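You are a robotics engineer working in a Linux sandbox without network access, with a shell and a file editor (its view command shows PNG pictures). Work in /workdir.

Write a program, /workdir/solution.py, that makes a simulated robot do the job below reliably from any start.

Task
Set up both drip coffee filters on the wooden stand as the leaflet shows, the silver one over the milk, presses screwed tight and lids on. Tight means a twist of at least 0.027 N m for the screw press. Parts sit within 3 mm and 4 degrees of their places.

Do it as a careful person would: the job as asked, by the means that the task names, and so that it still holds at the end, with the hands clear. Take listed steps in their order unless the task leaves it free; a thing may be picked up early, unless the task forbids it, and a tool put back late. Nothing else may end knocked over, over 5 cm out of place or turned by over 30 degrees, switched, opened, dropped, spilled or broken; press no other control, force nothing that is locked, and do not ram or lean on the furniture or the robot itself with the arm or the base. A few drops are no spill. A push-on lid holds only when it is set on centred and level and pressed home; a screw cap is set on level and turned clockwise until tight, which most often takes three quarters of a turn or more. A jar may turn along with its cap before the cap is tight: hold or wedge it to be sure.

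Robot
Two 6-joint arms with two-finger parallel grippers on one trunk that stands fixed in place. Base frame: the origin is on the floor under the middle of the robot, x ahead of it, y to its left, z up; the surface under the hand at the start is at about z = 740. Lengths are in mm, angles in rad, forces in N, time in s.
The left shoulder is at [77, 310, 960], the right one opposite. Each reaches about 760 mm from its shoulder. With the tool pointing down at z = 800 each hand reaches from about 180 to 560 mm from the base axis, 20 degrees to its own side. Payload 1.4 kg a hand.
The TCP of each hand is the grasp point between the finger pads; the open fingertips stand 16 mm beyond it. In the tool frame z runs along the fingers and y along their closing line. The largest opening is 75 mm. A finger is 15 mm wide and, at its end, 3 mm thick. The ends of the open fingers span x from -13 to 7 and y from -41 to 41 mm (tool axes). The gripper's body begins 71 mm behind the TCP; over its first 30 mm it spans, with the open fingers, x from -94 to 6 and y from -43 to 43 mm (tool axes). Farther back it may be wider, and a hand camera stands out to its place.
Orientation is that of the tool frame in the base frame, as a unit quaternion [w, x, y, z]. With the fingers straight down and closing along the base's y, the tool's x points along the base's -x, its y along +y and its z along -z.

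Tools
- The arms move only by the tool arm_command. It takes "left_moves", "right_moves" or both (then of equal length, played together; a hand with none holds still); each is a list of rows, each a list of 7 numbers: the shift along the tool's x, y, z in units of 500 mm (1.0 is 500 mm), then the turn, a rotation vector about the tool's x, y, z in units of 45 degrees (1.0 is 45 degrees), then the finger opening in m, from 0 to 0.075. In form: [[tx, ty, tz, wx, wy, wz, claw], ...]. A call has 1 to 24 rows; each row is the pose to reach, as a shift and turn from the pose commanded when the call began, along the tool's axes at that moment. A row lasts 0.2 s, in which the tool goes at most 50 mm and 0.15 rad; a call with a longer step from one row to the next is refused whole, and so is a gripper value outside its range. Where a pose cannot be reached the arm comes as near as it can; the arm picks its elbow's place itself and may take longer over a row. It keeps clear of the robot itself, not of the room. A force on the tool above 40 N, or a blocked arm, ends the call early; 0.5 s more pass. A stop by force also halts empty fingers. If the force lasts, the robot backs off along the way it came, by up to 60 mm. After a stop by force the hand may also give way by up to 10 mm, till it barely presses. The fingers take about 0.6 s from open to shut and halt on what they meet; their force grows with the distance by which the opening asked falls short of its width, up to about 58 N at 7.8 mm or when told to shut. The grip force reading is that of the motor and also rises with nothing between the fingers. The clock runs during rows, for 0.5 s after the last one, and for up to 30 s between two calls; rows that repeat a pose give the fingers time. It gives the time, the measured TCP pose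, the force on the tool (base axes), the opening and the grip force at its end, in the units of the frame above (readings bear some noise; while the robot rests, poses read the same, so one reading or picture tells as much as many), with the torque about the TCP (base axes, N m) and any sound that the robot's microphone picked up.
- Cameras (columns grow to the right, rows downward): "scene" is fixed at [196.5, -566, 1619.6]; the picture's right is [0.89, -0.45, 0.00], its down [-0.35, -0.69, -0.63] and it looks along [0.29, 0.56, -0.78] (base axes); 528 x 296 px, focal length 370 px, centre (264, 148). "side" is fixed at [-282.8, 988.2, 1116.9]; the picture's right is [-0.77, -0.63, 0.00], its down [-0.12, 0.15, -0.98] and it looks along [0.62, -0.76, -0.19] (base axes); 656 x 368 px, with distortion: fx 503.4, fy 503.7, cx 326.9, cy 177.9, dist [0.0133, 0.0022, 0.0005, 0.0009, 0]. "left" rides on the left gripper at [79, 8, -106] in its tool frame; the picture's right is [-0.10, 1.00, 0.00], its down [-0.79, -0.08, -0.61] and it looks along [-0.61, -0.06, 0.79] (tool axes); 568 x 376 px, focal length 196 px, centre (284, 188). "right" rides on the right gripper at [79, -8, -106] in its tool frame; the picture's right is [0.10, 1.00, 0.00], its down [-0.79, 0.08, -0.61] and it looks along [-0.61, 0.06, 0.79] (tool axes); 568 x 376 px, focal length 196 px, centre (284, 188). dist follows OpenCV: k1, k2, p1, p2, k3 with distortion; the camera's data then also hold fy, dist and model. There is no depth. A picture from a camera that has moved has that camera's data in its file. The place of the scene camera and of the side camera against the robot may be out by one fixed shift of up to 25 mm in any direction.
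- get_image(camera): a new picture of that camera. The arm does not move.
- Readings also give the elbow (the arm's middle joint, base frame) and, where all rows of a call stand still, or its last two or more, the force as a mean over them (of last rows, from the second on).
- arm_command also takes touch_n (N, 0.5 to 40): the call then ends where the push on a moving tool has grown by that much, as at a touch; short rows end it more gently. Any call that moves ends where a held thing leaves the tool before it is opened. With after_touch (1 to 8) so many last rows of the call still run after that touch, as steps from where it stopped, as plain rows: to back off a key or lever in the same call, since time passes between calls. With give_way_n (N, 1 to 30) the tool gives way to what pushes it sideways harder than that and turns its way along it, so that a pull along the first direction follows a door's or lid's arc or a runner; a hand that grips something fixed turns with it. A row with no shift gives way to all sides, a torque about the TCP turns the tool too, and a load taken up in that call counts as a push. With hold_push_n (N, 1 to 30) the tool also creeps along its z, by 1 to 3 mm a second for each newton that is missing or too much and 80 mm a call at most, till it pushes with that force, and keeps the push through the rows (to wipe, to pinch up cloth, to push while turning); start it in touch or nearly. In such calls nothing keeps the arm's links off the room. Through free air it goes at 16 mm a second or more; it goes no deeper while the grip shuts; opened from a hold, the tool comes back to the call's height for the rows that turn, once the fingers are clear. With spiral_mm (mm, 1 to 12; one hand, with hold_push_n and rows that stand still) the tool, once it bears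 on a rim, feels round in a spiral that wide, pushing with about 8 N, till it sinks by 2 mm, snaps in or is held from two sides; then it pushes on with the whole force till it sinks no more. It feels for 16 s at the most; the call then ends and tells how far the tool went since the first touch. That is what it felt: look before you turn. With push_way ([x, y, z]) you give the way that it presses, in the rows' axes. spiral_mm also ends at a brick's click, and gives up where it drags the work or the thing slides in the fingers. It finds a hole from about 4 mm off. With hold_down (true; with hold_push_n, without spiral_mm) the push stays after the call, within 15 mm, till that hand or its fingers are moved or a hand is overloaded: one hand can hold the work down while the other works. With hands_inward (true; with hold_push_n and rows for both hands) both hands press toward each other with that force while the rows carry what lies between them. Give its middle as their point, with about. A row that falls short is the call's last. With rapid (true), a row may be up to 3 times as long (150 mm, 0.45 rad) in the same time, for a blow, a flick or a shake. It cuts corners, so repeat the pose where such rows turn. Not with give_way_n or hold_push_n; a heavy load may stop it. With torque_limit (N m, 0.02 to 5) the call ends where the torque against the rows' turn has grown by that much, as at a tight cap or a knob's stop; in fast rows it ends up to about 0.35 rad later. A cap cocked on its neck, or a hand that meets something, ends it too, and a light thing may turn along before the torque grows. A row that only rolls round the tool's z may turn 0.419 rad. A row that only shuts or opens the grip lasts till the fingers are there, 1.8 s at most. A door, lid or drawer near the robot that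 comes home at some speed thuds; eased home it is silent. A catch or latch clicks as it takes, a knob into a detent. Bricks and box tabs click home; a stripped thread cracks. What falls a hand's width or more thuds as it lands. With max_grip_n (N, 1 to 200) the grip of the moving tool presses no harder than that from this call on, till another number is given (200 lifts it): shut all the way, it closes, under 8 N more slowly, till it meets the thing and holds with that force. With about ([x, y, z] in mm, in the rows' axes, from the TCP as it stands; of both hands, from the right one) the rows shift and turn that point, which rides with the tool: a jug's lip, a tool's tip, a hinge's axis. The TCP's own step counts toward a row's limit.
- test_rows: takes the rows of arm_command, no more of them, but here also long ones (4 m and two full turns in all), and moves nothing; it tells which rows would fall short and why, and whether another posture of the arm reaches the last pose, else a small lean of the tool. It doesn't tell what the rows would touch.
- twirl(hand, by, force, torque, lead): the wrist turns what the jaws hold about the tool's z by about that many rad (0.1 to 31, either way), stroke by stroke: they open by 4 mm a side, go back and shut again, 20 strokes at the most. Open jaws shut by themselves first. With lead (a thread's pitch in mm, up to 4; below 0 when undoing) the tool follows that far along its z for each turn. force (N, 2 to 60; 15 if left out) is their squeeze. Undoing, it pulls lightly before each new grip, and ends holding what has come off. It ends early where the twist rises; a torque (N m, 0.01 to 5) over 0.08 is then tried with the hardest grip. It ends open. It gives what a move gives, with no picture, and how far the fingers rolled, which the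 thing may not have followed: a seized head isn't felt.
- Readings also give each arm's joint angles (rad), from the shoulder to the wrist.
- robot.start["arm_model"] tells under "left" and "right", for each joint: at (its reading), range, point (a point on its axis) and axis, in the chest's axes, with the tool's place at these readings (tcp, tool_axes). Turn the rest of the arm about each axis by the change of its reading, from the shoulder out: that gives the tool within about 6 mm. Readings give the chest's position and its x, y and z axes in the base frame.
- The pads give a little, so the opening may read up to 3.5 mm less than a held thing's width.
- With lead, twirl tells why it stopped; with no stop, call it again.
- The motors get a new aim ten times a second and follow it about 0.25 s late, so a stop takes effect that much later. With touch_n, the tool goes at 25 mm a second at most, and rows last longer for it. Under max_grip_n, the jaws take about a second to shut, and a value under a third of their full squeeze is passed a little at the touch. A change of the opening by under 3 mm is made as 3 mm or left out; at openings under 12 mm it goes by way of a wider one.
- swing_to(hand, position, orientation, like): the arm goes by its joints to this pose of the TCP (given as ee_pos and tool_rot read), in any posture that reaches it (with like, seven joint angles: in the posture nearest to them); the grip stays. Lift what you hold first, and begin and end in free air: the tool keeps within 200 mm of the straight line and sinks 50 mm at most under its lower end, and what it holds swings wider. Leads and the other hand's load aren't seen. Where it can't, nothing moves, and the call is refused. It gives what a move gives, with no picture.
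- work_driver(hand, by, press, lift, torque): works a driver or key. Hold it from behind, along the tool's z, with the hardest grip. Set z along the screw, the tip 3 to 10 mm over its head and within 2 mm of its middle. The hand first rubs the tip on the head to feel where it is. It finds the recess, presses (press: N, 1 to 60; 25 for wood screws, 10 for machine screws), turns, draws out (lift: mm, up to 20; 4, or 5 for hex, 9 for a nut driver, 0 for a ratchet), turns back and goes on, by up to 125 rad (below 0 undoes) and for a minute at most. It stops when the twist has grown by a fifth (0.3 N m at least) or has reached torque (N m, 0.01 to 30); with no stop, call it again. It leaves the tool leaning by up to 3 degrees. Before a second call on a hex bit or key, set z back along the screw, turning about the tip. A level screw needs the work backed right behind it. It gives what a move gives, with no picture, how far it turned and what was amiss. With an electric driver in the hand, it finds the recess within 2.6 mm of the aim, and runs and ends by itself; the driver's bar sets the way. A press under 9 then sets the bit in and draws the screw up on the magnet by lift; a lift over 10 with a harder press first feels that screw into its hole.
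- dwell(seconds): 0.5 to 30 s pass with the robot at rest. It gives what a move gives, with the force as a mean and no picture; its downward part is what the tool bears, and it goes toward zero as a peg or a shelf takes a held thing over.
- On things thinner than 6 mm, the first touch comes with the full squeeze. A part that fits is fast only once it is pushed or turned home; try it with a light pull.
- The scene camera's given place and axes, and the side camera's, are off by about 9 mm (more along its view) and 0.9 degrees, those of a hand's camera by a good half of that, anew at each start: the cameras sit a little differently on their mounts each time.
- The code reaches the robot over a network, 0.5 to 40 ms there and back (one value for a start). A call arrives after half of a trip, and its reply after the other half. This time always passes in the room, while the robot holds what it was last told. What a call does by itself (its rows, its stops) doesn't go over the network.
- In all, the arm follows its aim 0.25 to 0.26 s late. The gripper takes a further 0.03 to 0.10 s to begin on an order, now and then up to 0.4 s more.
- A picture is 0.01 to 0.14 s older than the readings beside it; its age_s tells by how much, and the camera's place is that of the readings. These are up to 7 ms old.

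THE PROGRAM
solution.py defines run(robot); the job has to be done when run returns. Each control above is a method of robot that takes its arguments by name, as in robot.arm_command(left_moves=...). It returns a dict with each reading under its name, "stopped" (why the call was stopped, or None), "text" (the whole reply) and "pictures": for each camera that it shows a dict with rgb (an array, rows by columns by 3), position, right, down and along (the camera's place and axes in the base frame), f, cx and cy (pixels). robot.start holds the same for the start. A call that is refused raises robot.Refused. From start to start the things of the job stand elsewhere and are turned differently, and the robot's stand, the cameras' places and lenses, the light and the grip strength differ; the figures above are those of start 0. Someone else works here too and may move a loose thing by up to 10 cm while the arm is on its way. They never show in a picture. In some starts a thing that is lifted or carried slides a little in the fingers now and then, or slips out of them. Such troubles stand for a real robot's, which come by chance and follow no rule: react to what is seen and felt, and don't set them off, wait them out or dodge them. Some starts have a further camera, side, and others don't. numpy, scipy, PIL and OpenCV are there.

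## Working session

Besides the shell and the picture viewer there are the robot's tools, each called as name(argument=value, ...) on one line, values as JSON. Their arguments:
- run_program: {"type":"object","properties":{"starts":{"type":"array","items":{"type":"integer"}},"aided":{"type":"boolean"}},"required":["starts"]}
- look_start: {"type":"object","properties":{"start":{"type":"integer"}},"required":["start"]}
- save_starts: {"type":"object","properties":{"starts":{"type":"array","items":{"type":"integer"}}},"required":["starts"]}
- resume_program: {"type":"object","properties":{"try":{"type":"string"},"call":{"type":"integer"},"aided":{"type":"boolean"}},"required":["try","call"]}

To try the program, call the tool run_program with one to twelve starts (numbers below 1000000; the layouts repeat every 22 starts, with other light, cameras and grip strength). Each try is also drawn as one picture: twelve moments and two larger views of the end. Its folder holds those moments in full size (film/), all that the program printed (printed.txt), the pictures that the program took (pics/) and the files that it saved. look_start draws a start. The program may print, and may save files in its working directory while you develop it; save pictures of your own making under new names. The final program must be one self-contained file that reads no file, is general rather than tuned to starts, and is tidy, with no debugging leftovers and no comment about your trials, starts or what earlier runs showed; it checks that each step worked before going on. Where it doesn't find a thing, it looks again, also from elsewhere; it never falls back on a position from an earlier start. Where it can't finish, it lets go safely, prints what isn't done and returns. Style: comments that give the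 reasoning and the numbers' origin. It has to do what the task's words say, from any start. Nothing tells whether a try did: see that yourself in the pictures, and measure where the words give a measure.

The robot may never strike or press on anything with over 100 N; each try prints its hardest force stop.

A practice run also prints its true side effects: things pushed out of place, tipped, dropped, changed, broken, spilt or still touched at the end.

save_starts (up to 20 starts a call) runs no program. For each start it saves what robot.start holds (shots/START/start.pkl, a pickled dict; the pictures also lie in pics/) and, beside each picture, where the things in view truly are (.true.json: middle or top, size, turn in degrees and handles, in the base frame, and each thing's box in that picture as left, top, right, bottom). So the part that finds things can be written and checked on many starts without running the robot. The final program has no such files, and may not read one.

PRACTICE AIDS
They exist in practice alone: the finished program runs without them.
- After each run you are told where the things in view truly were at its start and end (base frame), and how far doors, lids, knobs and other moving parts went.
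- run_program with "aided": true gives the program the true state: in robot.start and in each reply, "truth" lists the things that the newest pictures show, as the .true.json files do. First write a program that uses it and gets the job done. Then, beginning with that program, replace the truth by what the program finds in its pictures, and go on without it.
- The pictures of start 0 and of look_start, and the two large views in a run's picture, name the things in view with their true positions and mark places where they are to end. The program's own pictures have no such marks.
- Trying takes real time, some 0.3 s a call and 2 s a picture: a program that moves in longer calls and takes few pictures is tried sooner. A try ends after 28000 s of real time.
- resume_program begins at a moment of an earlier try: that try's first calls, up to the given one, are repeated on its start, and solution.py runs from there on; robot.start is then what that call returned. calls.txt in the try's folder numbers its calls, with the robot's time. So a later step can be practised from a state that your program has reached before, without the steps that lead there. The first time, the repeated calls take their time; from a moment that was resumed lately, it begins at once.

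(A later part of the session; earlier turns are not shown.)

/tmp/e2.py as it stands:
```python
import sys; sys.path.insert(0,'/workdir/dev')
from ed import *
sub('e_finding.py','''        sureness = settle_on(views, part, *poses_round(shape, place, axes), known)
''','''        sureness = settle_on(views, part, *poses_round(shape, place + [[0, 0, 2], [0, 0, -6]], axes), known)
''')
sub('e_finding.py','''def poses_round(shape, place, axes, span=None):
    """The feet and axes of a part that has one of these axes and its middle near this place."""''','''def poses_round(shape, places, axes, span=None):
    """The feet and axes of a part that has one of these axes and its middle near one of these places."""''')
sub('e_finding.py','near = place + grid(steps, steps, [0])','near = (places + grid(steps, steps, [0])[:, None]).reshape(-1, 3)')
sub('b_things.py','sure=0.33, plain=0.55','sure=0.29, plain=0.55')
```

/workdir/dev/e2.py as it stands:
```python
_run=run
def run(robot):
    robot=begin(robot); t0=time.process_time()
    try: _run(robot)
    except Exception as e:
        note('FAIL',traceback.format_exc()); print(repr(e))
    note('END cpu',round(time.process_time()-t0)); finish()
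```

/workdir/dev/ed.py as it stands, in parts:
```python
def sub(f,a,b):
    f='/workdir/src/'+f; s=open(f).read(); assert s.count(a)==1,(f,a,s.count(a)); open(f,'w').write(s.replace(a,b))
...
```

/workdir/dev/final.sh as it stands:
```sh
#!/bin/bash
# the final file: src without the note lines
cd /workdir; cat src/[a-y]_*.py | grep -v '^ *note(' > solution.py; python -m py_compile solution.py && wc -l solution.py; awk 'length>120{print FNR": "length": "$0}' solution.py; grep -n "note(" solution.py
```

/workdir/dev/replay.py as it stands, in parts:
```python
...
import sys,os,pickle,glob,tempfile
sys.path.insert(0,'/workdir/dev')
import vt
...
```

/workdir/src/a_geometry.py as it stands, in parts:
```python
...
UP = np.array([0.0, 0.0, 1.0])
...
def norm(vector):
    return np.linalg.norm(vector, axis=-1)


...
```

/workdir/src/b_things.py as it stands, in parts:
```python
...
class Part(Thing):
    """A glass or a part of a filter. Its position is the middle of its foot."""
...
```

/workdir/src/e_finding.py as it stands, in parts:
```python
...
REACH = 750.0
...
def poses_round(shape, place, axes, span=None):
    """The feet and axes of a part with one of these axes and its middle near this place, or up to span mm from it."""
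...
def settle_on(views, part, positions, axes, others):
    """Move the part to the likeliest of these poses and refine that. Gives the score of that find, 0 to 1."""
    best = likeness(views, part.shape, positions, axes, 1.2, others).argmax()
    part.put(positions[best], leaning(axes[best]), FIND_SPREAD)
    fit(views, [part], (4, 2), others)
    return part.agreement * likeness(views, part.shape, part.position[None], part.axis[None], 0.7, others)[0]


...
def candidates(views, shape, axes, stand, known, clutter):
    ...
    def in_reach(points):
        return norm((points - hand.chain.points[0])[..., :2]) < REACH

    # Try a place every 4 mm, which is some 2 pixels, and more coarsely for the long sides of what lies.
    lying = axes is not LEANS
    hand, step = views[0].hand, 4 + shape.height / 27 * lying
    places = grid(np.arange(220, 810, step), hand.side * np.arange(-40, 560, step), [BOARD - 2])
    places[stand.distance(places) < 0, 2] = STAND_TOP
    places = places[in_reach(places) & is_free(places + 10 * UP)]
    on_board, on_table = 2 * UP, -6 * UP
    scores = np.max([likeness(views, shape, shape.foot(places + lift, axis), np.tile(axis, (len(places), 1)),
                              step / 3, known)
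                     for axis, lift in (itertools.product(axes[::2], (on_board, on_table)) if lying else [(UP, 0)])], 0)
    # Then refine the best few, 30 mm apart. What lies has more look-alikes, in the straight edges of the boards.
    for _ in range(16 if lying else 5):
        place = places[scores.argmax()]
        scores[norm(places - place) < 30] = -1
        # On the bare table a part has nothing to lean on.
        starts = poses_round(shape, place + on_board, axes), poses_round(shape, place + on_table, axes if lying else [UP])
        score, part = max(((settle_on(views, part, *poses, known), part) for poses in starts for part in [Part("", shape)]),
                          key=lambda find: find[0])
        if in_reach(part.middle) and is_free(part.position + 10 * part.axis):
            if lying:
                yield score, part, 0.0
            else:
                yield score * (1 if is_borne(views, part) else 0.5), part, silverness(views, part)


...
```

```bash
cd /workdir; sed -n 1,340p src/g_job.py
```

```text
# ---------------------------------------------------------------------------------------------------------------------
# The job
# ---------------------------------------------------------------------------------------------------------------------

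# The leaflet's order.
LEVELS = (GLASS, SAUCER, CHAMBER, PRESS, LID)
# The left hand's poses for looking round (x, y, z, yaw, tilt); the right one mirrors them. The first five cover its
# half of the table. The rest see the middle with the wrist turned every way, which tells its three errors apart.
SURVEY = np.array([(400, 330, 960, 0, 25), (380, 530, 950, 0, 22), (440, 420, 920, -25, 25), (500, 320, 920, 0, 35),
                   (430, 330, 910, 5, 10), (440, 170, 920, 30, 25), (470, 200, 920, -5, 35), (390, 140, 910, -50, 15),
                   (470, 70, 920, -10, 42), (400, 170, 940, -75, 25)])
# If something is missing, the round is made again from nearer the robot, and then from higher up and farther out.
SURVEY_SHIFTS = [(0, 0, 0, 0, 0), (-110, 20, 0, 0, -10), (-30, 40, 30, -10, -5)]
# Over ten times the weight of a glass, and just over the third of the full squeeze under which the jaws overshoot.
SQUEEZE = 22.0
# How far a held part is likely to lie from where it was gripped, along and round its own axes (ahead, across, up).
# The pads fix it across, but let it slide along them and swing about them.
HOLD_SPREAD = np.array([1.5, 1, 3, 0.01, 0.08, 0])
# Where to aim a part, ahead of and beside its seat, for the first go and for each further one. Distance is seen worse
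# than direction, and a hand that touches down slides forward, so the first aims are a little short.
AIMS = np.array([(-0.6, 0), (-2, 0), (1.2, 0), (-0.6, 1.2), (-0.6, -1.2), (3, 0), (-3.5, 0)])
# Tight is 0.027 N m; the reading is noisy, so more is asked. Under a push of 10 N the stack's own friction holds about
# 0.065 N m, so it stays put till then.
TWIST = 0.045
PUSH = 10.0
# A press takes six turns and sinks 4.8 mm. A twist counts only after about half of either, as a cocked thread jams too.
LEAST_TURNS, LEAST_SINK, MOST_TURNS = 3, 2.0, 12
# The job has 12 steps; setbacks and putting parts down in between add to them.
MOST_STEPS = 40
MOST_SETBACKS = 10


class Job:
    def __init__(self, robot):
        self.robot = robot
        # A picture with nothing in it can leave a fit without a solution, which counts as one more setback.
        self.mishaps = Trouble, robot.Refused, ArithmeticError, LookupError, ValueError, cv2.error
        self.arms = [Arm(robot, name) for name in ("left", "right")]
        self.stand, self.clutter = None, []
        self.parts = [Part(f"{colour} filter's {shape.name}", shape)
                      for shape in LEVELS for colour in ("silver", "red")]
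        for index, part in enumerate(self.parts):
            # The leaflet has the silver filter on the left. Press and lid both rest in the chamber.
            part.side = 1 - 2 * (index % 2)
            if part.shape is not GLASS:
                part.below = self.parts[index - (4 if part.shape is LID else 2)]

    # --- What is where

    def things(self, but=None):
        return [thing for thing in (self.stand, *self.parts) if thing and thing is not but]

    def obstacles(self, part=None, at=None):
        """All that the hand must keep off, which the part in work and the stack that stands at this place are not."""
        return BODY + self.clutter + [thing for thing in self.things(part) if at is None or thing is self.stand
                                      or norm((thing.position - at)[:2]) > 30]

    def stack(self, side):
        return [part for part in self.parts if part.seated and part.side == side]

    def seat(self, part):
        """Where the part's foot belongs: in the part below, up to 0.5 mm toward the recess so that play won't add up."""
        recess = self.stand.recess(part.side)
        if part.below is None:
            return recess
        under = part.below.position
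        aside = (recess - under) * [1, 1, 0]
        return under + aside * min(0.5, 0.5 / (norm(aside) + 1e-6)) + UP * part.shape.rise

    def to_do(self):
        """The parts that aren't done, in the leaflet's order. Of each pair the far one goes first, while it is free."""
        undone = [part for part in self.parts if not part.seated or (part.shape is PRESS and not part.tight)]
        far = 1 if self.stand is None or self.stand.turn[0, 0] > 0 else -1
        return sorted(undone, key=lambda part: (LEVELS.index(part.kind), part.side != far))

    # --- Getting about. Speeds are in mm a row: about 30 in the open, 10 near things, 5 into a seat.

    def park(self, but=None):
        for arm in self.arms:
            if arm is not but and not arm.parked:
                arm.trim = np.zeros(6)
                arm.move(*route(arm, arm.rest, self.obstacles(arm.held)), speed=32)

    def travel(self, arm, goal, opening=None):
        """Only one arm is over the table at a time. A part is carried more slowly, as milk may slop."""
        self.park(but=arm)
        arm.trim = np.zeros(6)
        stops = route(arm, goal, self.obstacles(arm.held))
        arm.opening = arm.opening if opening is None else opening
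        arm.move(*stops, speed=22 if arm.held else 32)

    # --- Looking round

    def look_round(self, shift):
        """Pictures of the table by both hands, from 50 mm above all that stands on it."""
        lowest, views = max(part.position[2] + part.shape.height for part in self.parts) + 50, []
        self.park()
        for arm in self.arms:
            own, arm.opening = [], OPEN
            with contextlib.suppress(self.robot.Refused):
                arm.start_afresh()
            for x, y, z, yaw, tilt in SURVEY + shift:
                pose = np.array([x, y * arm.side, max(z, lowest)]), facing(yaw * arm.side, tilt)
                if arm.reaches(pose):
                    arm.move(pose)
                    own.append(arm.look())
            arm.move(arm.rest)
            if not arm.mount_shift.any():
                own.insert(0, View(arm, self.robot.start["pictures"][arm.name], OPEN))
                fit_camera_mount(own)
            views += own
        return views

    def find_stand(self, views, hands):
        """Make sure of the stand, or else search for it. What stands on it is then looked for at its new place."""
        if self.stand:
            self.stand.loosen([4, 4, 0, 0, 0, 0.02])
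            fit(views, [self.stand], (4, 3, 2), self.parts, also=views)
            note("stand", round(self.stand.agreement, 2))
            if self.stand.agreement > 0.55:
                return True
        stand = calibrate(views, hands)
        if stand is None:
            return False
        # Side 1 is the left one, or once work has begun, the one that was.
        if stand.turn[:, 0] @ (self.stand.turn[:, 0] if self.stand else [0, 1, 0]) < 0:
            stand.put(stand.position, rot(UP * np.pi) @ stand.turn, [20, 20, 0, 0, 0, 0.1])
        self.stand, self.clutter = stand, find_trug(views)
        for part in self.parts:
            if part.seated:
                part.put(self.seat(part), np.eye(3))
        return True

    def survey(self):
        """Find the stand, see what stands on it, and find all other parts. The first time, calibrate the arms too."""
        first, shifts = self.stand is None, list(SURVEY_SHIFTS)
        hands, views = self.arms if first else [], self.look_round(shifts.pop(0))
        while not self.find_stand(views, hands):
            if not shifts:
                raise Missing("the stand wasn't found")
            views += self.look_round(shifts.pop(0))
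        for part in self.parts:
            part.shape, part.askew = part.kind, False
        self.inspect_stacks()
        missing = [part for part in self.parts if not part.seated]
        placed = [part for part in self.parts if part.seated or part.askew]
        # The recesses look like parts, so the stand is blanked out at first, and searched only if something is missing.
        missing = find_parts(views, missing, self.stand, [self.stand, *placed], self.clutter, fallen=not first)
        while missing and shifts:
            views += self.look_round(shifts.pop(0))
            known = [part for part in self.parts if part not in missing]
            missing = find_parts(views, missing, self.stand, known, self.clutter, fallen=True)
        # What is still missing may be hidden by a part that is taken before it, so the work goes on till it is due.
        for part in self.parts:
            part.found = part not in missing
        # Last, refine all together. What stands flat on a board is held to that, which pins down the arms' heights.
        placed = [part for part in self.parts if part.seated or part.askew]
        loose = [part for part in self.parts if part.found and part not in placed]
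        for part in loose:
            if part.lean < 5 and abs(part.position[2] - BOARD) < 4:
                part.put([*part.position[:2], BOARD], np.eye(3), [5, 5, 0.5, 0.002, 0.002, 0])
        fit(views, [self.stand, *loose], (3, 2), placed, also=hands + views)
        note("surveyed", self)

    def close_look(self, arm, view):
        """Ready a view for finding the arm's errors near this pose, beginning from the last ones."""
        view.error = Unknown(2 * VIEW_SPREAD)
        view.error.value += arm.trim
        view.update()
        return view

    def sight(self, arm, part, views, prior):
        """Look at a part that the hand is coming up to, and trim the arm's readings to match."""
        view, others = self.close_look(arm, arm.look()), self.things(part)
        views.append(view)
        register(view, [part], others, [view])
        last = part.position, part.turn
        part.put(*prior, [2, 2, 1.5, 0.03, 0.03, 0])
        part.start_at(*last)
        fit(views, [part], (3, 2, 2), others, also=views)
        arm.trim = view.error.value + view.q - arm.q
        # Only the newest picture can tell that it is still there. Close up, the fingers shade it, so less is asked.
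        fit([view], [part], (2,), others, still=True)
        note("sight", arm, part)
        if part.agreement < (0.45 if len(views) == 1 else 0.35):
            raise Lost(f"the {part.name} isn't where it was")

    def measure_hold(self, arm, view):
        """See how the part sits in the hand."""
        def in_view(foot, axis):
            return view.position + view.tool @ foot, view.tool @ upright(axis)

        part, (foot, axis) = arm.held, arm.hold
        if not arm.grips(part.shape):
            raise Trouble(f"the {part.name} has left the hand")
        others, finds = [part.below] if part.below and part.below.seated else [], []
        # The part may have slid or swung between the pads, so the search widens till it fits well. A wider one also
        # finds look-alikes that fit up to about 0.12 better, so it has to beat the first by a margin.
        for search, margin in (("as it was", 0), ("slid", 0.1), ("swung", 0.15)):
            part.put(*in_view(*arm.grasp), HOLD_SPREAD * (3 if margin else 1), part.shape.grip_height)
            part.start_at(*in_view(foot, axis))
            if search == "slid":
                register(view, [part], others, [part], span=18)
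            if search == "swung":
                # Up to 35 degrees about the pads, and down as far as they can still hold it.
                moves = grid(np.arange(-0.6, 0.61, 0.05), np.arange(-6, 30, 2), np.arange(-8, 9, 2))
                holds = [(PAD + turn @ (foot - PAD - axis * slide) + [ahead, 0, 0], turn @ axis)
                         for swing, slide, ahead in moves for turn in [rot([0, swing, 0])]]
                feet, axes = np.swapaxes(holds, 0, 1) @ view.tool.T
                part.start_at(*in_view(*holds[likeness([view], part.shape, view.position + feet, axes, 1.2).argmax()]))
            fit([view], [part], (3, 2, 2) if margin else (4, 3, 2, 2), others)
            finds.append((part.agreement, margin, part.position, part.turn))
            if part.agreement > 0.72:
                break
        part.agreement, moved, position, turn = max(finds, key=lambda find: find[0] - find[1])
        part.put(position, turn)
        note("hold", arm, part)
        if part.agreement < 0.4:
            raise Trouble(f"the {part.name} isn't to be seen in the hand")
        arm.hold = (part.position - view.position) @ view.tool, part.axis @ view.tool
        arm.grasp = arm.hold if moved else arm.grasp
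        view.in_hand = [copy.copy(part)]

    def sight_stack(self, arm, view, side, newcomers=()):
        """Fit what stands on this side of the stand, and trim the arm's readings to match."""
        # A press is down in its chamber, where it shows too little.
        stack = [part for part in self.stack(side) if part.shape is not PRESS]
        self.close_look(arm, view)
        self.stand.loosen(np.zeros(6))
        for part in stack:
            part.loosen([1, 1, 0, 0, 0, 0])
        seen = [self.stand, *stack, *newcomers]
        others = [thing for thing in self.things(arm.held) if thing not in seen]
        register(view, seen, others, [view])
        if len(stack) > 1 and not newcomers:
            # Each part has 1.5 mm of play in the one below, and the top one's adds up.
            stack[-1].loosen([2.5, 2.5, 0, 0, 0, 0])
            register(view, stack[-1:], others + seen[:-1], stack[-1:], span=7)
        fit([view], seen, (3, 2, 2), others, also=[view])
        arm.trim = view.error.value + view.q - arm.q
        top = (stack or [self.stand])[-1]
        if max(thing.agreement for thing in (top, *newcomers)) < 0.4:
            raise Lost(f"the {top.name} isn't where it was")

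    def sight_seat(self, arm):
        """Look at the held part and the stack under it. Gives the way from the part's foot to its seat."""
        part, view = arm.held, arm.look()
        self.measure_hold(arm, view)
        self.sight_stack(arm, view, part.side)
        part.put(view.position + view.tool @ arm.hold[0], leaning(view.tool @ arm.hold[1]))
        note("seat", arm, part, self.seat(part) - part.position, [self.stand, *self.stack(part.side)])
        return self.seat(part) - part.position

    def sight_press(self, arm, press):
        """Look how deep the press sits in its chamber. Tells whether it shows, which in the hand's shade it may not."""
        height = press.position[2]
        press.put([*press.below.position[:2], height], np.eye(3))
        view = arm.look()
        self.sight_stack(arm, view, press.side)
        press.put([*press.below.position[:2], height], np.eye(3), [0.3, 0.3, 1.5, 0, 0, 0])
        fit([view], [press], (3, 2, 2), [press.below])
        note("press", arm, press)
        # The chamber's shiny inside alone agrees with a press by up to about 0.5.
        shows = press.agreement >= 0.52
        if not shows:
            press.put([*press.below.position[:2], height], np.eye(3))
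        return shows

    def sits_right(self, arm, part):
        """Look at a part on its seat. Tells whether it is home; raises Lost if it isn't there at all."""
        view, shape = arm.look(), part.shape
        part.put(self.seat(part), np.eye(3), [2, 2, 3, 0.08, 0.08, 0])
        self.sight_stack(arm, view, part.side, [part])
        note("seated", arm, part, self.seat(part) - part.position, [self.stand, *self.stack(part.side), part])
        least = shape.plain
        for span in (10, 30):
            if part.agreement < least:
                # It may lie on the rim. Among so many poses a bare stack scores up to 0.67, so a find has to beat that.
                poses = poses_round(shape, self.seat(part) + UP * shape.entry / 2, LEANS, span)
                settle_on([view], part, *poses, [])
                least = 0.7
                note("askew", arm, part, self.seat(part) - part.position, [part])
        if part.agreement < least:
            raise Lost(f"the {part.name} isn't on its seat")
        # On a rim a part is 6 mm too high, or with one edge on it, leans by over 5 degrees. A press stands loose and
        # askew till it is screwed, and then sinks.
        way, (rise, lean) = self.seat(part) - part.position, (7, 9) if shape is PRESS else (3.6, 3.5)
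        if abs(way[2]) > rise or norm(way[:2]) > 5 or part.lean > lean:
            return False
        part.put([*part.position[:2], self.seat(part)[2]], np.eye(3))
        return True

    def inspect(self, part):
        """Look at a part's seat from up to three sides. Tells whether the part is there, be it home or askew."""
        seat, obstacles, looks = self.seat(part), self.obstacles(), []
        for arm, tilt, aside in itertools.product(self.arms, (15, 30, 45), (-30, 0, 30)):
            pose = backed(stance(planned_hold(part.shape, tilt), seat, UP, arm.bearing(seat) + aside), 75)
            cost = strain(arm, [pose], hand_balls(OPEN), obstacles) + abs(tilt - 25) / 10 + abs(aside) / 100
            looks.append((cost + arm.parked, arm, pose))
        found, part.seated = None, False
        for cost, arm, pose in sorted(looks, key=lambda look: look[0])[:3]:
            if np.isfinite(cost) and not part.seated:
                self.travel(arm, pose, OPEN)
                try:
                    part.seated = self.sits_right(arm, part)
                    found = part.position, part.turn
                except Lost:
                    part.put(seat, np.eye(3))
        if found:
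            part.put(*found)
        part.askew = bool(found) and not part.seated
        return bool(found)

    def inspect_stacks(self):
        """Go down each stack to the first part that is there, home or askew. It vouches for those under it."""
        for side in (1, -1):
            for part in reversed(self.parts):
                if part.side == side and part.may_be_seated and not part.tight and self.inspect(part):
                    break

    # --- Planning

    def ways(self, part, foot, axis, tilts, hover):
        """For each arm and each tilt of the hold, the strain and the yaw of having the part there."""
        obstacles, ways = self.obstacles(part, foot), {}
        for arm, tilt in itertools.product(self.arms, tilts):
            cost, yaw = best_heading(arm, part.shape, planned_hold(part.shape, tilt), foot, axis, obstacles, hover)
            # Where there is a choice, another go is made with another hold.
            ways[arm, tilt] = cost + sum(arm is used and abs(tilt - was) < 10 for used, was in part.ways_tried), yaw
        return ways

    def free_spot(self, part, holds, axes, most=100, drop=0):
        """The easiest foot and axis, drop mm over the table, at which each arm can have the part in its hold, or None.

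        The strip between the robot and the boards is bare and in easy reach. The strain has to stay under most."""
        places, obstacles = grid(np.arange(300, 391, 30), np.arange(-240, 241, 40), [TABLE]), self.obstacles(part)
        for obstacle in obstacles:
            # Room for the part and a finger, and for what is dropped, room to roll.
```

```bash
cd /workdir; sed -n 341,700p src/g_job.py
```

```text
            places = places[obstacle.distance(places + 10 * UP) > 55 + 2 * drop]
        best = None
        for place, axis in itertools.product(places + UP * drop, axes):
            foot, cost = part.shape.foot(place, axis), norm(place - part.position) / 200
            for arm, hold in holds:
                cost += best_heading(arm, part.shape, hold, foot, axis, obstacles, 20)[0] if cost < most else 0
            if cost < most:
                best, most = (foot, axis), cost
        note("spot", round(most, 1), best)
        return best

    def plan(self, part):
        """The arm, the tilt and the yaw to take the part with, and where to put it down if not on its seat."""
        takes = self.ways(part, part.position, part.axis, ALL_TILTS if part.lies else TILTS, 20)
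        gives = self.ways(part, self.seat(part), UP, TILTS, part.shape.entry + 15)
        # Setting in is the finer work, so it counts half as much again. A second grip is worth one tight spot.
        both = {way: takes[way][0] + 1.5 * gives[way][0] for way in gives}
        take, give, direct = (min(costs, key=costs.get) for costs in (takes, gives, both))
        note("plan", part.name, [(round(c, 1), w[0].name, w[1]) for c, w in ((both[direct], direct), (takes[take][0], take), (gives[give][0], give))])
        if both[direct] > takes[take][0] + 1.5 * gives[give][0] + 8:
            # Stand it where it can be taken anew. If no hold does for that, first lay it so that one does.
            takers = [way for way in sorted(takes, key=takes.get) if takes[way][0] < takes[take][0] + 12]
            options = [(way, give, [UP]) for way in takers if abs(way[1]) <= TILTS[-1]]
            options += [(way, (way[0], RIGHTING), LYING[::3]) for way in takers if part.lies]
            for most, (way, then, axes) in itertools.product((20, 50), options):
                holds = [(arm, planned_hold(part.shape, tilt)) for arm, tilt in (way, then)]
                spot = self.free_spot(part, holds, axes, most)
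                if spot:
                    return *way, takes[way][1], spot
        if not np.isfinite(both[direct]):
            raise Trouble(f"no hand can bring the {part.name} to its seat")
        return *direct, takes[direct][1], None

    def plan_toppling(self, part):
        """The same for a fallen part that is let go on its edge, so as to topple the right way up."""
        tilts, axes = TOPPLING[part.shape]
        takes = self.ways(part, part.position, part.axis, tilts, 20)
        for most, (arm, tilt) in itertools.product((20, 50), sorted(takes, key=takes.get)):
            cost, yaw = takes[arm, tilt]
            spot = cost < most and self.free_spot(part, [(arm, planned_hold(part.shape, tilt))], axes, most, drop=20)
            if spot:
                return arm, tilt, yaw, spot
        raise Trouble(f"no hand can turn the {part.name} the right way up")

    # --- Moving parts

    def pick(self, arm, part, tilt, yaw):
        """Come up to the part with a look from 75 and from 22 mm, grip it once the pads are seen to be right, lift it."""
        def grasp(shift=0):
            return stance(hold, part.position + shift, part.axis, yaw)

        shape, views, prior = part.shape, [], (part.position, part.turn)
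        hold, aside = planned_hold(shape, tilt), np.zeros(3)
        self.travel(arm, backed(grasp(), 75), shape.opening)
        self.sight(arm, part, views, prior)
        arm.move(backed(grasp(), 22), speed=15)
        self.sight(arm, part, views, prior)
        for _ in range(5):
            arm.move(grasp(aside), speed=8)
            self.sight(arm, part, views, prior)
            miss = arm.pose[0] - grasp()[0]
            note("grasp miss", miss)
            if abs(miss @ part.axis) < shape.leeway[1] and norm(np.cross(miss, part.axis)) < shape.leeway[0]:
                break
            # Friction swallows a small correction, so back off and come again, aiming off by most of the miss.
            aside = np.clip(aside - 0.6 * miss, -4, 4)
            arm.move(backed(grasp(), 8), speed=8)
        else:
            raise Trouble(f"the fingers didn't come to the {part.name}")
        position, tool = arm.pose
        arm.grip(0, max_grip_n=SQUEEZE)
        note("width", arm.read("grip_width"), arm.read("gripper_force"))
        if not arm.grips(shape):
            raise Trouble(f"the {part.name} isn't between the pads")
        # The jaws have drawn it to their middle.
        arm.held = part
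        arm.hold = arm.grasp = ((part.position - position) @ tool) * [1, 0, 1], part.axis @ tool
        arm.move(raised(arm.pose, 20), speed=8, lift=shape.weight)
        self.measure_hold(arm, arm.look())

    def place(self, arm):
        """Line the held part up 4 mm over the rim, lower it, and check that it has gone in; else try another aim."""
        def over(height, aim=0):
            return stance(arm.hold, self.seat(part) + aim + UP * height, UP, yaw)

        part, shape, seat = arm.held, arm.held.shape, self.seat(arm.held)
        cost, yaw = best_heading(arm, shape, arm.hold, seat, UP, self.obstacles(part, seat), shape.entry + 15)
        if not np.isfinite(cost):
            raise Trouble(f"held as it is, the {part.name} can't be brought to its seat")
        # A press has far to go, so it is checked 8 mm under the rim.
        rest = shape.entry - 8 if shape is PRESS else 0
        self.travel(arm, over(shape.entry + 26))
        self.sight_seat(arm)
        for aim in AIMS @ rot(UP * np.radians(yaw))[:, :2].T:
            arm.move(over(shape.entry + 4, aim), speed=6)
            way = self.sight_seat(arm) + aim
            # The wrist's finest step is about 1 mm; over 5 mm it would tip the part too much.
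            for _ in range(6):
                if 1.0 < norm(way[:2]) < 5:
                    arm.nudge(part.position, way)
                    way = self.sight_seat(arm) + aim
            # Lower it only within its play, and 2.5 mm too far, which the soft arm turns into a push of 1 to 3 N.
            if norm(way[:2]) < 1.6:
                position, tool = goal = raised(arm.pose, way[2] + rest - 2.5)
                arm.move(goal, speed=4, free=False)
                felt = (arm.pose[0] - position + (arm.pose[1] - tool) @ arm.hold[0])[2] - 2.5
                way = self.sight_seat(arm)
                note("felt", round(felt, 1))
                # Both the joints and the picture have to say that it is nearer to its seat than to the rim.
                if max(felt, -way[2] - rest) < min(shape.entry, 8) / 2 + 0.3:
                    if rest:
                        arm.move(over(-1), speed=5, free=False)
                    return
            arm.move(raised(arm.pose, shape.entry + 10 + way[2]), speed=6)
        raise Trouble(f"the {part.name} didn't go into its seat")

    def let_go(self, arm):
        arm.lift = 0.0
        arm.grip(arm.held.shape.opening)
        arm.held = None
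        arm.move(backed(arm.pose, 15), backed(arm.pose, 70), speed=12)

    def set_down(self, arm, foot, axis):
        """Put the held part down at a free spot, going 3 mm too far so that it surely rests."""
        part = arm.held
        cost, yaw = best_heading(arm, part.shape, arm.hold, foot, axis, self.obstacles(part), 20)
        if not np.isfinite(cost):
            raise Trouble(f"held as it is, the {part.name} can't be set down there")
        self.travel(arm, stance(arm.hold, foot + 25 * UP, axis, yaw))
        self.measure_hold(arm, arm.look())
        arm.move(stance(arm.hold, foot - 3 * UP, axis, yaw), speed=6, free=False)
        part.put(foot, leaning(axis))
        self.let_go(arm)

    def set_in(self, part):
        """Bring a part to its seat, or if no hand can do that in one go, to a spot from which one can."""
        if not part.found:
            raise Missing(f"the {part.name} wasn't found")
        part.places_tried.append(part.middle)
        topples = part.shape in TOPPLING
        arm, tilt, yaw, spot = self.plan_toppling(part) if topples else self.plan(part)
        part.ways_tried.append((arm, tilt))
        part.may_be_seated = part.askew
        self.pick(arm, part, tilt, yaw)
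        part.may_be_seated, part.tight = spot is None, False
        if spot:
            self.set_down(arm, *spot)
            if topples:
                self.survey()
            return
        self.place(arm)
        self.let_go(arm)
        with contextlib.suppress(Lost):
            part.seated = self.sits_right(arm, part)
        if not part.seated and not (self.inspect(part) and part.seated):
            raise Trouble(f"the {part.name} doesn't sit right")
        if part.shape is LID:
            self.centre(part)

    def centre(self, lid):
        """Turning and setting in drive each part to the edge of its play, up to 5 mm in all at the lid.

        Jaws that close on its knob right over the recess slide the stack back, along their closing line."""
        recess, obstacles, options = self.stand.recess(lid.side), self.obstacles(lid, lid.position), []
        for arm, aside in itertools.product(self.arms, range(-80, 81, 10)):
            home, yaw = [*recess[:2], lid.position[2]], arm.bearing(recess) + aside
            poses = {tilt: stance(planned_hold(LID, tilt), home, UP, yaw) for tilt in range(15, 51, 5)}
            costs = {tilt: strain(arm, [pose, backed(pose, 60)], hand_balls(LID.opening), obstacles)
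                     + abs(tilt - 25) / 15 + abs(aside) / 60 + arm.parked for tilt, pose in poses.items()}
            tilt = min(costs, key=costs.get)
            options.append((costs[tilt], arm, poses[tilt], poses[tilt][1][:, 1]))
        # Two easy poses whose closing lines cross take turns, till the lid is seen within 1 mm from both.
        pair = min(itertools.combinations(options, 2),
                   key=lambda pair: pair[0][0] + pair[1][0] + 10 * (pair[0][3] @ pair[1][3]) ** 2)
        pair, good = sorted(pair, key=lambda option: option[1].parked), 0
        for cost, arm, pose, across in (pair * 3)[:5]:
            if good == 2 or not np.isfinite(cost):
                return
            self.travel(arm, backed(pose, 60), LID.opening)
            self.sight_stack(arm, arm.look(), lid.side)
            # Only the way across the line of sight is seen to 1 mm. From close by too little of the stand is in
            # view, so there it counts from the lid.
            slide = (recess - lid.position) @ across
            note("centre", arm, lid, lid.position - recess, across)
            good = good + 1 if abs(slide) < 1.0 else 0
            if good:
                continue
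            arm.move(backed(pose, 15), pose, speed=10)
            for _ in range(4):
                self.sight_stack(arm, arm.look(), lid.side)
                pad = arm.pose[0] + arm.pose[1] @ PAD
                miss = (lid.position - pad) @ across + slide
                note("jaws", round(slide, 1), round(miss, 1), across, (arm.pose[0] - pose[0])[2].round(1))
                if abs(miss) < 0.7:
                    break
                arm.nudge(pad, across * miss)
            arm.grip(0, max_grip_n=SQUEEZE)
            arm.grip(LID.opening)
            arm.move(backed(arm.pose, 15), backed(arm.pose, 60), speed=12)

    # --- Screwing. The hand can't point straight down this far out, so it swings round the knob on a cone, at about
    # 7 degrees a row, which keeps under a row's 0.15 rad.

    def stroke(self, arm, press, angle, push):
        """Bear down on the gripped knob and turn it clockwise. Tells whether the twist rose as at a tight thread."""
        start, firm = arm.pose, False
        arm.follow([start] * 3, lift=-push, free=False)
        try:
            arm.follow([about(start, press.position, -angle * share) for share in eased(int(angle / 7) + 3)],
                       free=False, torque_limit=TWIST)
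        except Stopped as stop:
            if "torque" not in str(stop):
                raise
            firm = True
        note("stroke", arm, press, firm)
        # After a stop the hand gives way upward by some mm and takes the chamber along, so set that down again.
        ease = about(start, press.position, swung(start, arm.pose)) if firm else arm.pose
        arm.follow([ease] * 2, lift=0.0, free=False)
        return firm

    def screw(self, press):
        """Turn the press stroke by stroke till the twist stops two strokes in a row."""
        def grasp(aside=0.0):
            return stance(planned_hold(PRESS, tilt), press.position, UP, yaw + aside)

        # A wide stroke saves grips, up to 150 degrees; a hand tipped by over 40 degrees would cock the press.
        obstacles = self.obstacles(press, press.position)
        options = [(*widest_stroke(arm, tilt, press.position, obstacles), tilt, arm)
                   for arm in self.arms for tilt in range(10, 51, 5)]
        angle, yaw, tilt, arm = max(options, key=lambda option: min(option[0], 150) / (1 + (option[2] / 42) ** 4))
        angle, yaw = min(angle, 150), yaw - angle / 2
        note("screw", angle, yaw, tilt, arm.name)
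        if angle < 25:
            raise Trouble(f"there is no room to turn the {press.name}")
        self.travel(arm, backed(grasp(), 40), PRESS.opening)
        seen = self.sight_press(arm, press)
        arm.move(backed(grasp(), 15), speed=10)
        if not (self.sight_press(arm, press) or seen):
            raise Lost(f"the {press.name} isn't to be seen in its chamber")
        arm.move(grasp(), speed=6)
        stops, misses, turns_made, depths = 0, 0, 0.0, []
        for _ in range(int(MOST_TURNS * 360 / angle)):
            # A short swing back would end at an unsure height, so after a stop the stroke goes on from where it is.
            left = swung(grasp(), arm.pose) + angle / 2
            if not stops or left < max(30, 0.4 * angle):
                shares = eased(int((angle - left) / 7) + 3)
                arm.follow([grasp(left - angle / 2 + (angle - left) * share) for share in shares])
                left = angle
            self.sight_press(arm, press)
            depths.append(self.seat(press)[2] - press.position[2])
            note("knob miss", (arm.pose[0] - grasp(left - angle / 2)[0]) @ rot(UP * np.radians(yaw + left - angle / 2)))
            arm.grip(0, max_grip_n=SQUEEZE)
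            if arm.grips(PRESS):
                # Two turns past the usual six, it is the stack that turns, so bear down harder.
                stops = stops + 1 if self.stroke(arm, press, left, PUSH if turns_made < 8 else 1.4 * PUSH) else 0
                turns_made += 0 if stops else left / 360
            else:
                stops, misses = 0, misses + 1
            arm.grip(PRESS.opening)
            if misses > 2:
                raise Trouble(f"the {press.name} isn't between the pads")
            press.tight = stops >= 2 and (max(depths[-3:]) > LEAST_SINK or turns_made > LEAST_TURNS)
            if press.tight:
                break
        arm.move(backed(arm.pose, 15), backed(arm.pose, 40), speed=10)
        arm.move(backed(grasp(), 40), speed=25)
        if not press.tight:
            raise Trouble(f"the {press.name} doesn't get tight")

    # --- The whole

    def free_hand(self, arm):
        """Set down what the hand still holds, or open it, and draw it clear."""
        part = arm.held
        if part and arm.grips(part.shape):
            arm.move(raised(arm.pose, part.shape.entry + 10), speed=8, lift=part.shape.weight)
            holds = [(arm, arm.hold)]
            spot = self.free_spot(part, holds, [UP]) or self.free_spot(part, holds, LYING[::3])
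            if spot is None:
                raise Trouble(f"there is no room to set the {part.name} down")
            self.set_down(arm, *spot)
            part.may_be_seated = False
            return
        arm.held, arm.lift = None, 0.0
        if arm.opening == 0:
            arm.grip(min(arm.read("grip_width") + 10, OPEN))
        if clearances([arm.pose], hand_balls(arm.opening), self.obstacles())[0] < 25:
            arm.move(backed(arm.pose, 15), backed(arm.pose, 50), speed=12)

    def work(self):
        """Take the next step till none is left. After a setback, free the hands and look at everything anew."""
        sure, setbacks = False, 0
        for _ in range(MOST_STEPS):
            try:
                if not sure:
                    for arm in self.arms:
                        self.free_hand(arm)
                    self.survey()
                    sure = True
                if not self.to_do():
                    self.inspect_stacks()
                    if self.to_do():
                        raise Trouble("a stack isn't as it was left")
                    return
                part = self.to_do()[0]
                if part.seated:
                    self.screw(part)
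                else:
                    self.set_in(part)
            except self.mishaps as trouble:
                print(f"Setback: {trouble}.")
                note("SETBACK", trouble)
                # What is missing has been searched for from three rounds of places, so three such searches will do.
                sure, setbacks = False, setbacks + (4 if isinstance(trouble, Missing) else 1)
                if setbacks > MOST_SETBACKS:
                    return

    def retire(self):
        """Leave both hands empty and at rest, with three goes for each."""
        for arm, other in (self.arms, self.arms[::-1]):
            for _ in range(3):
                try:
                    self.free_hand(arm)
                    self.park(but=other)
                    break
                except self.mishaps as trouble:
                    print(f"While clearing the hands: {trouble}.")


def run(robot):
    job = Job(robot)
    job.work()
    job.retire()
    for part in job.to_do():
        print(f"Not done: the {part.name} isn't {'tight' if part.seated else 'in its place'}.")
    if not job.to_do():
        print("Both filters are set up.")
```

```bash
cd /workdir; cat dev/ed.py; python - <<'E'
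import sys; sys.path.insert(0,'/workdir/dev')
from ed import *
sub('e_finding.py','''        # On the bare table a part has nothing to lean on.
        starts = poses_round(shape, place + on_board, axes), poses_round(shape, place + on_table, axes if lying else [UP])
        score, part = max(((settle_on(views, part, *poses, known), part) for poses in starts for part in [Part("", shape)]),
                          key=lambda find: find[0])
''','''        # On the bare table a part has nothing to lean on.
        score, part = max(refined(place + on_board, axes), refined(place + on_table, axes if lying else [UP]),
                          key=lambda find: find[0])
''')
sub('e_finding.py','''        return norm((points - hand.chain.points[0])[..., :2]) < REACH

''','''        return norm((points - hand.chain.points[0])[..., :2]) < REACH

    def refined(place, axes):
        part = Part("", shape)
        return settle_on(views, part, *poses_round(shape, place, axes), known), part

''')
sub('g_job.py','''"""Where the part's foot belongs: in the part below, up to 0.5 mm toward the recess so that play won't add up."""''','''"""Where the part's foot belongs: in the part below, up to 0.5 mm toward the recess so play won't add up."""''')
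sub('g_job.py','''"""Come up to the part with a look from 75 and from 22 mm, grip it once the pads are seen to be right, lift it."""''','''"""Look at the part from 75 and from 22 mm, grip it once the pads are seen to be right, and lift it."""''')
E
dev/final.sh; sed -n 1,200p dev/hook.py | grep -n "others\|HOLD\|normals"; cat /tmp/a.txt
```

```text
def sub(f,a,b):
    f='/workdir/src/'+f; s=open(f).read(); assert s.count(a)==1,(f,a,s.count(a)); open(f,'w').write(s.replace(a,b))
def between(f,a,b,new):
    """replace from the start of a up to (not including) b; b=None: to the end"""
    f='/workdir/src/'+f; s=open(f).read(); assert s.count(a)==1,(f,a,s.count(a)); i=s.index(a); j=len(s) if b is None else s.index(b,i+1); open(f,'w').write(s[:i]+new+s[j:])
2011 solution.py
```

```bash
cd /workdir; time python dev/cmds.py new 033_start1 e7.py 2>&1 | tail -20; cat /tmp/a.txt
```

```text
lay red filter's press
hook trouble the red filter's press isn't where it was
todo []
033_start1 778 179s
calls 778 778 worst (1.0008660566995786e-13, 760)
lay red filter's saucer
Setback: the red filter's press isn't where it was.
todo []
033_start9 988 339s
real	3m0.140s
user	2m57.358s
sys	0m0.171s
```

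```bash
cd /workdir; cp -r src src_034; dev/final.sh; (sleep 200; nice -n 19 python dev/cmds.py new 033_start9 e7.py; nice -n 19 python dev/cmds.py new 033_start4 e7.py) > /tmp/b.txt 2>&1 &
sleep 1; free -m; df -h /workdir | tail -1
```

```text
2011 solution.py
               total        used        free      shared  buff/cache   available
Mem:            3984         566        2912          13         771        3418
Swap:              0           0           0
/dev/vda        252G   24G   58G  30% /
```

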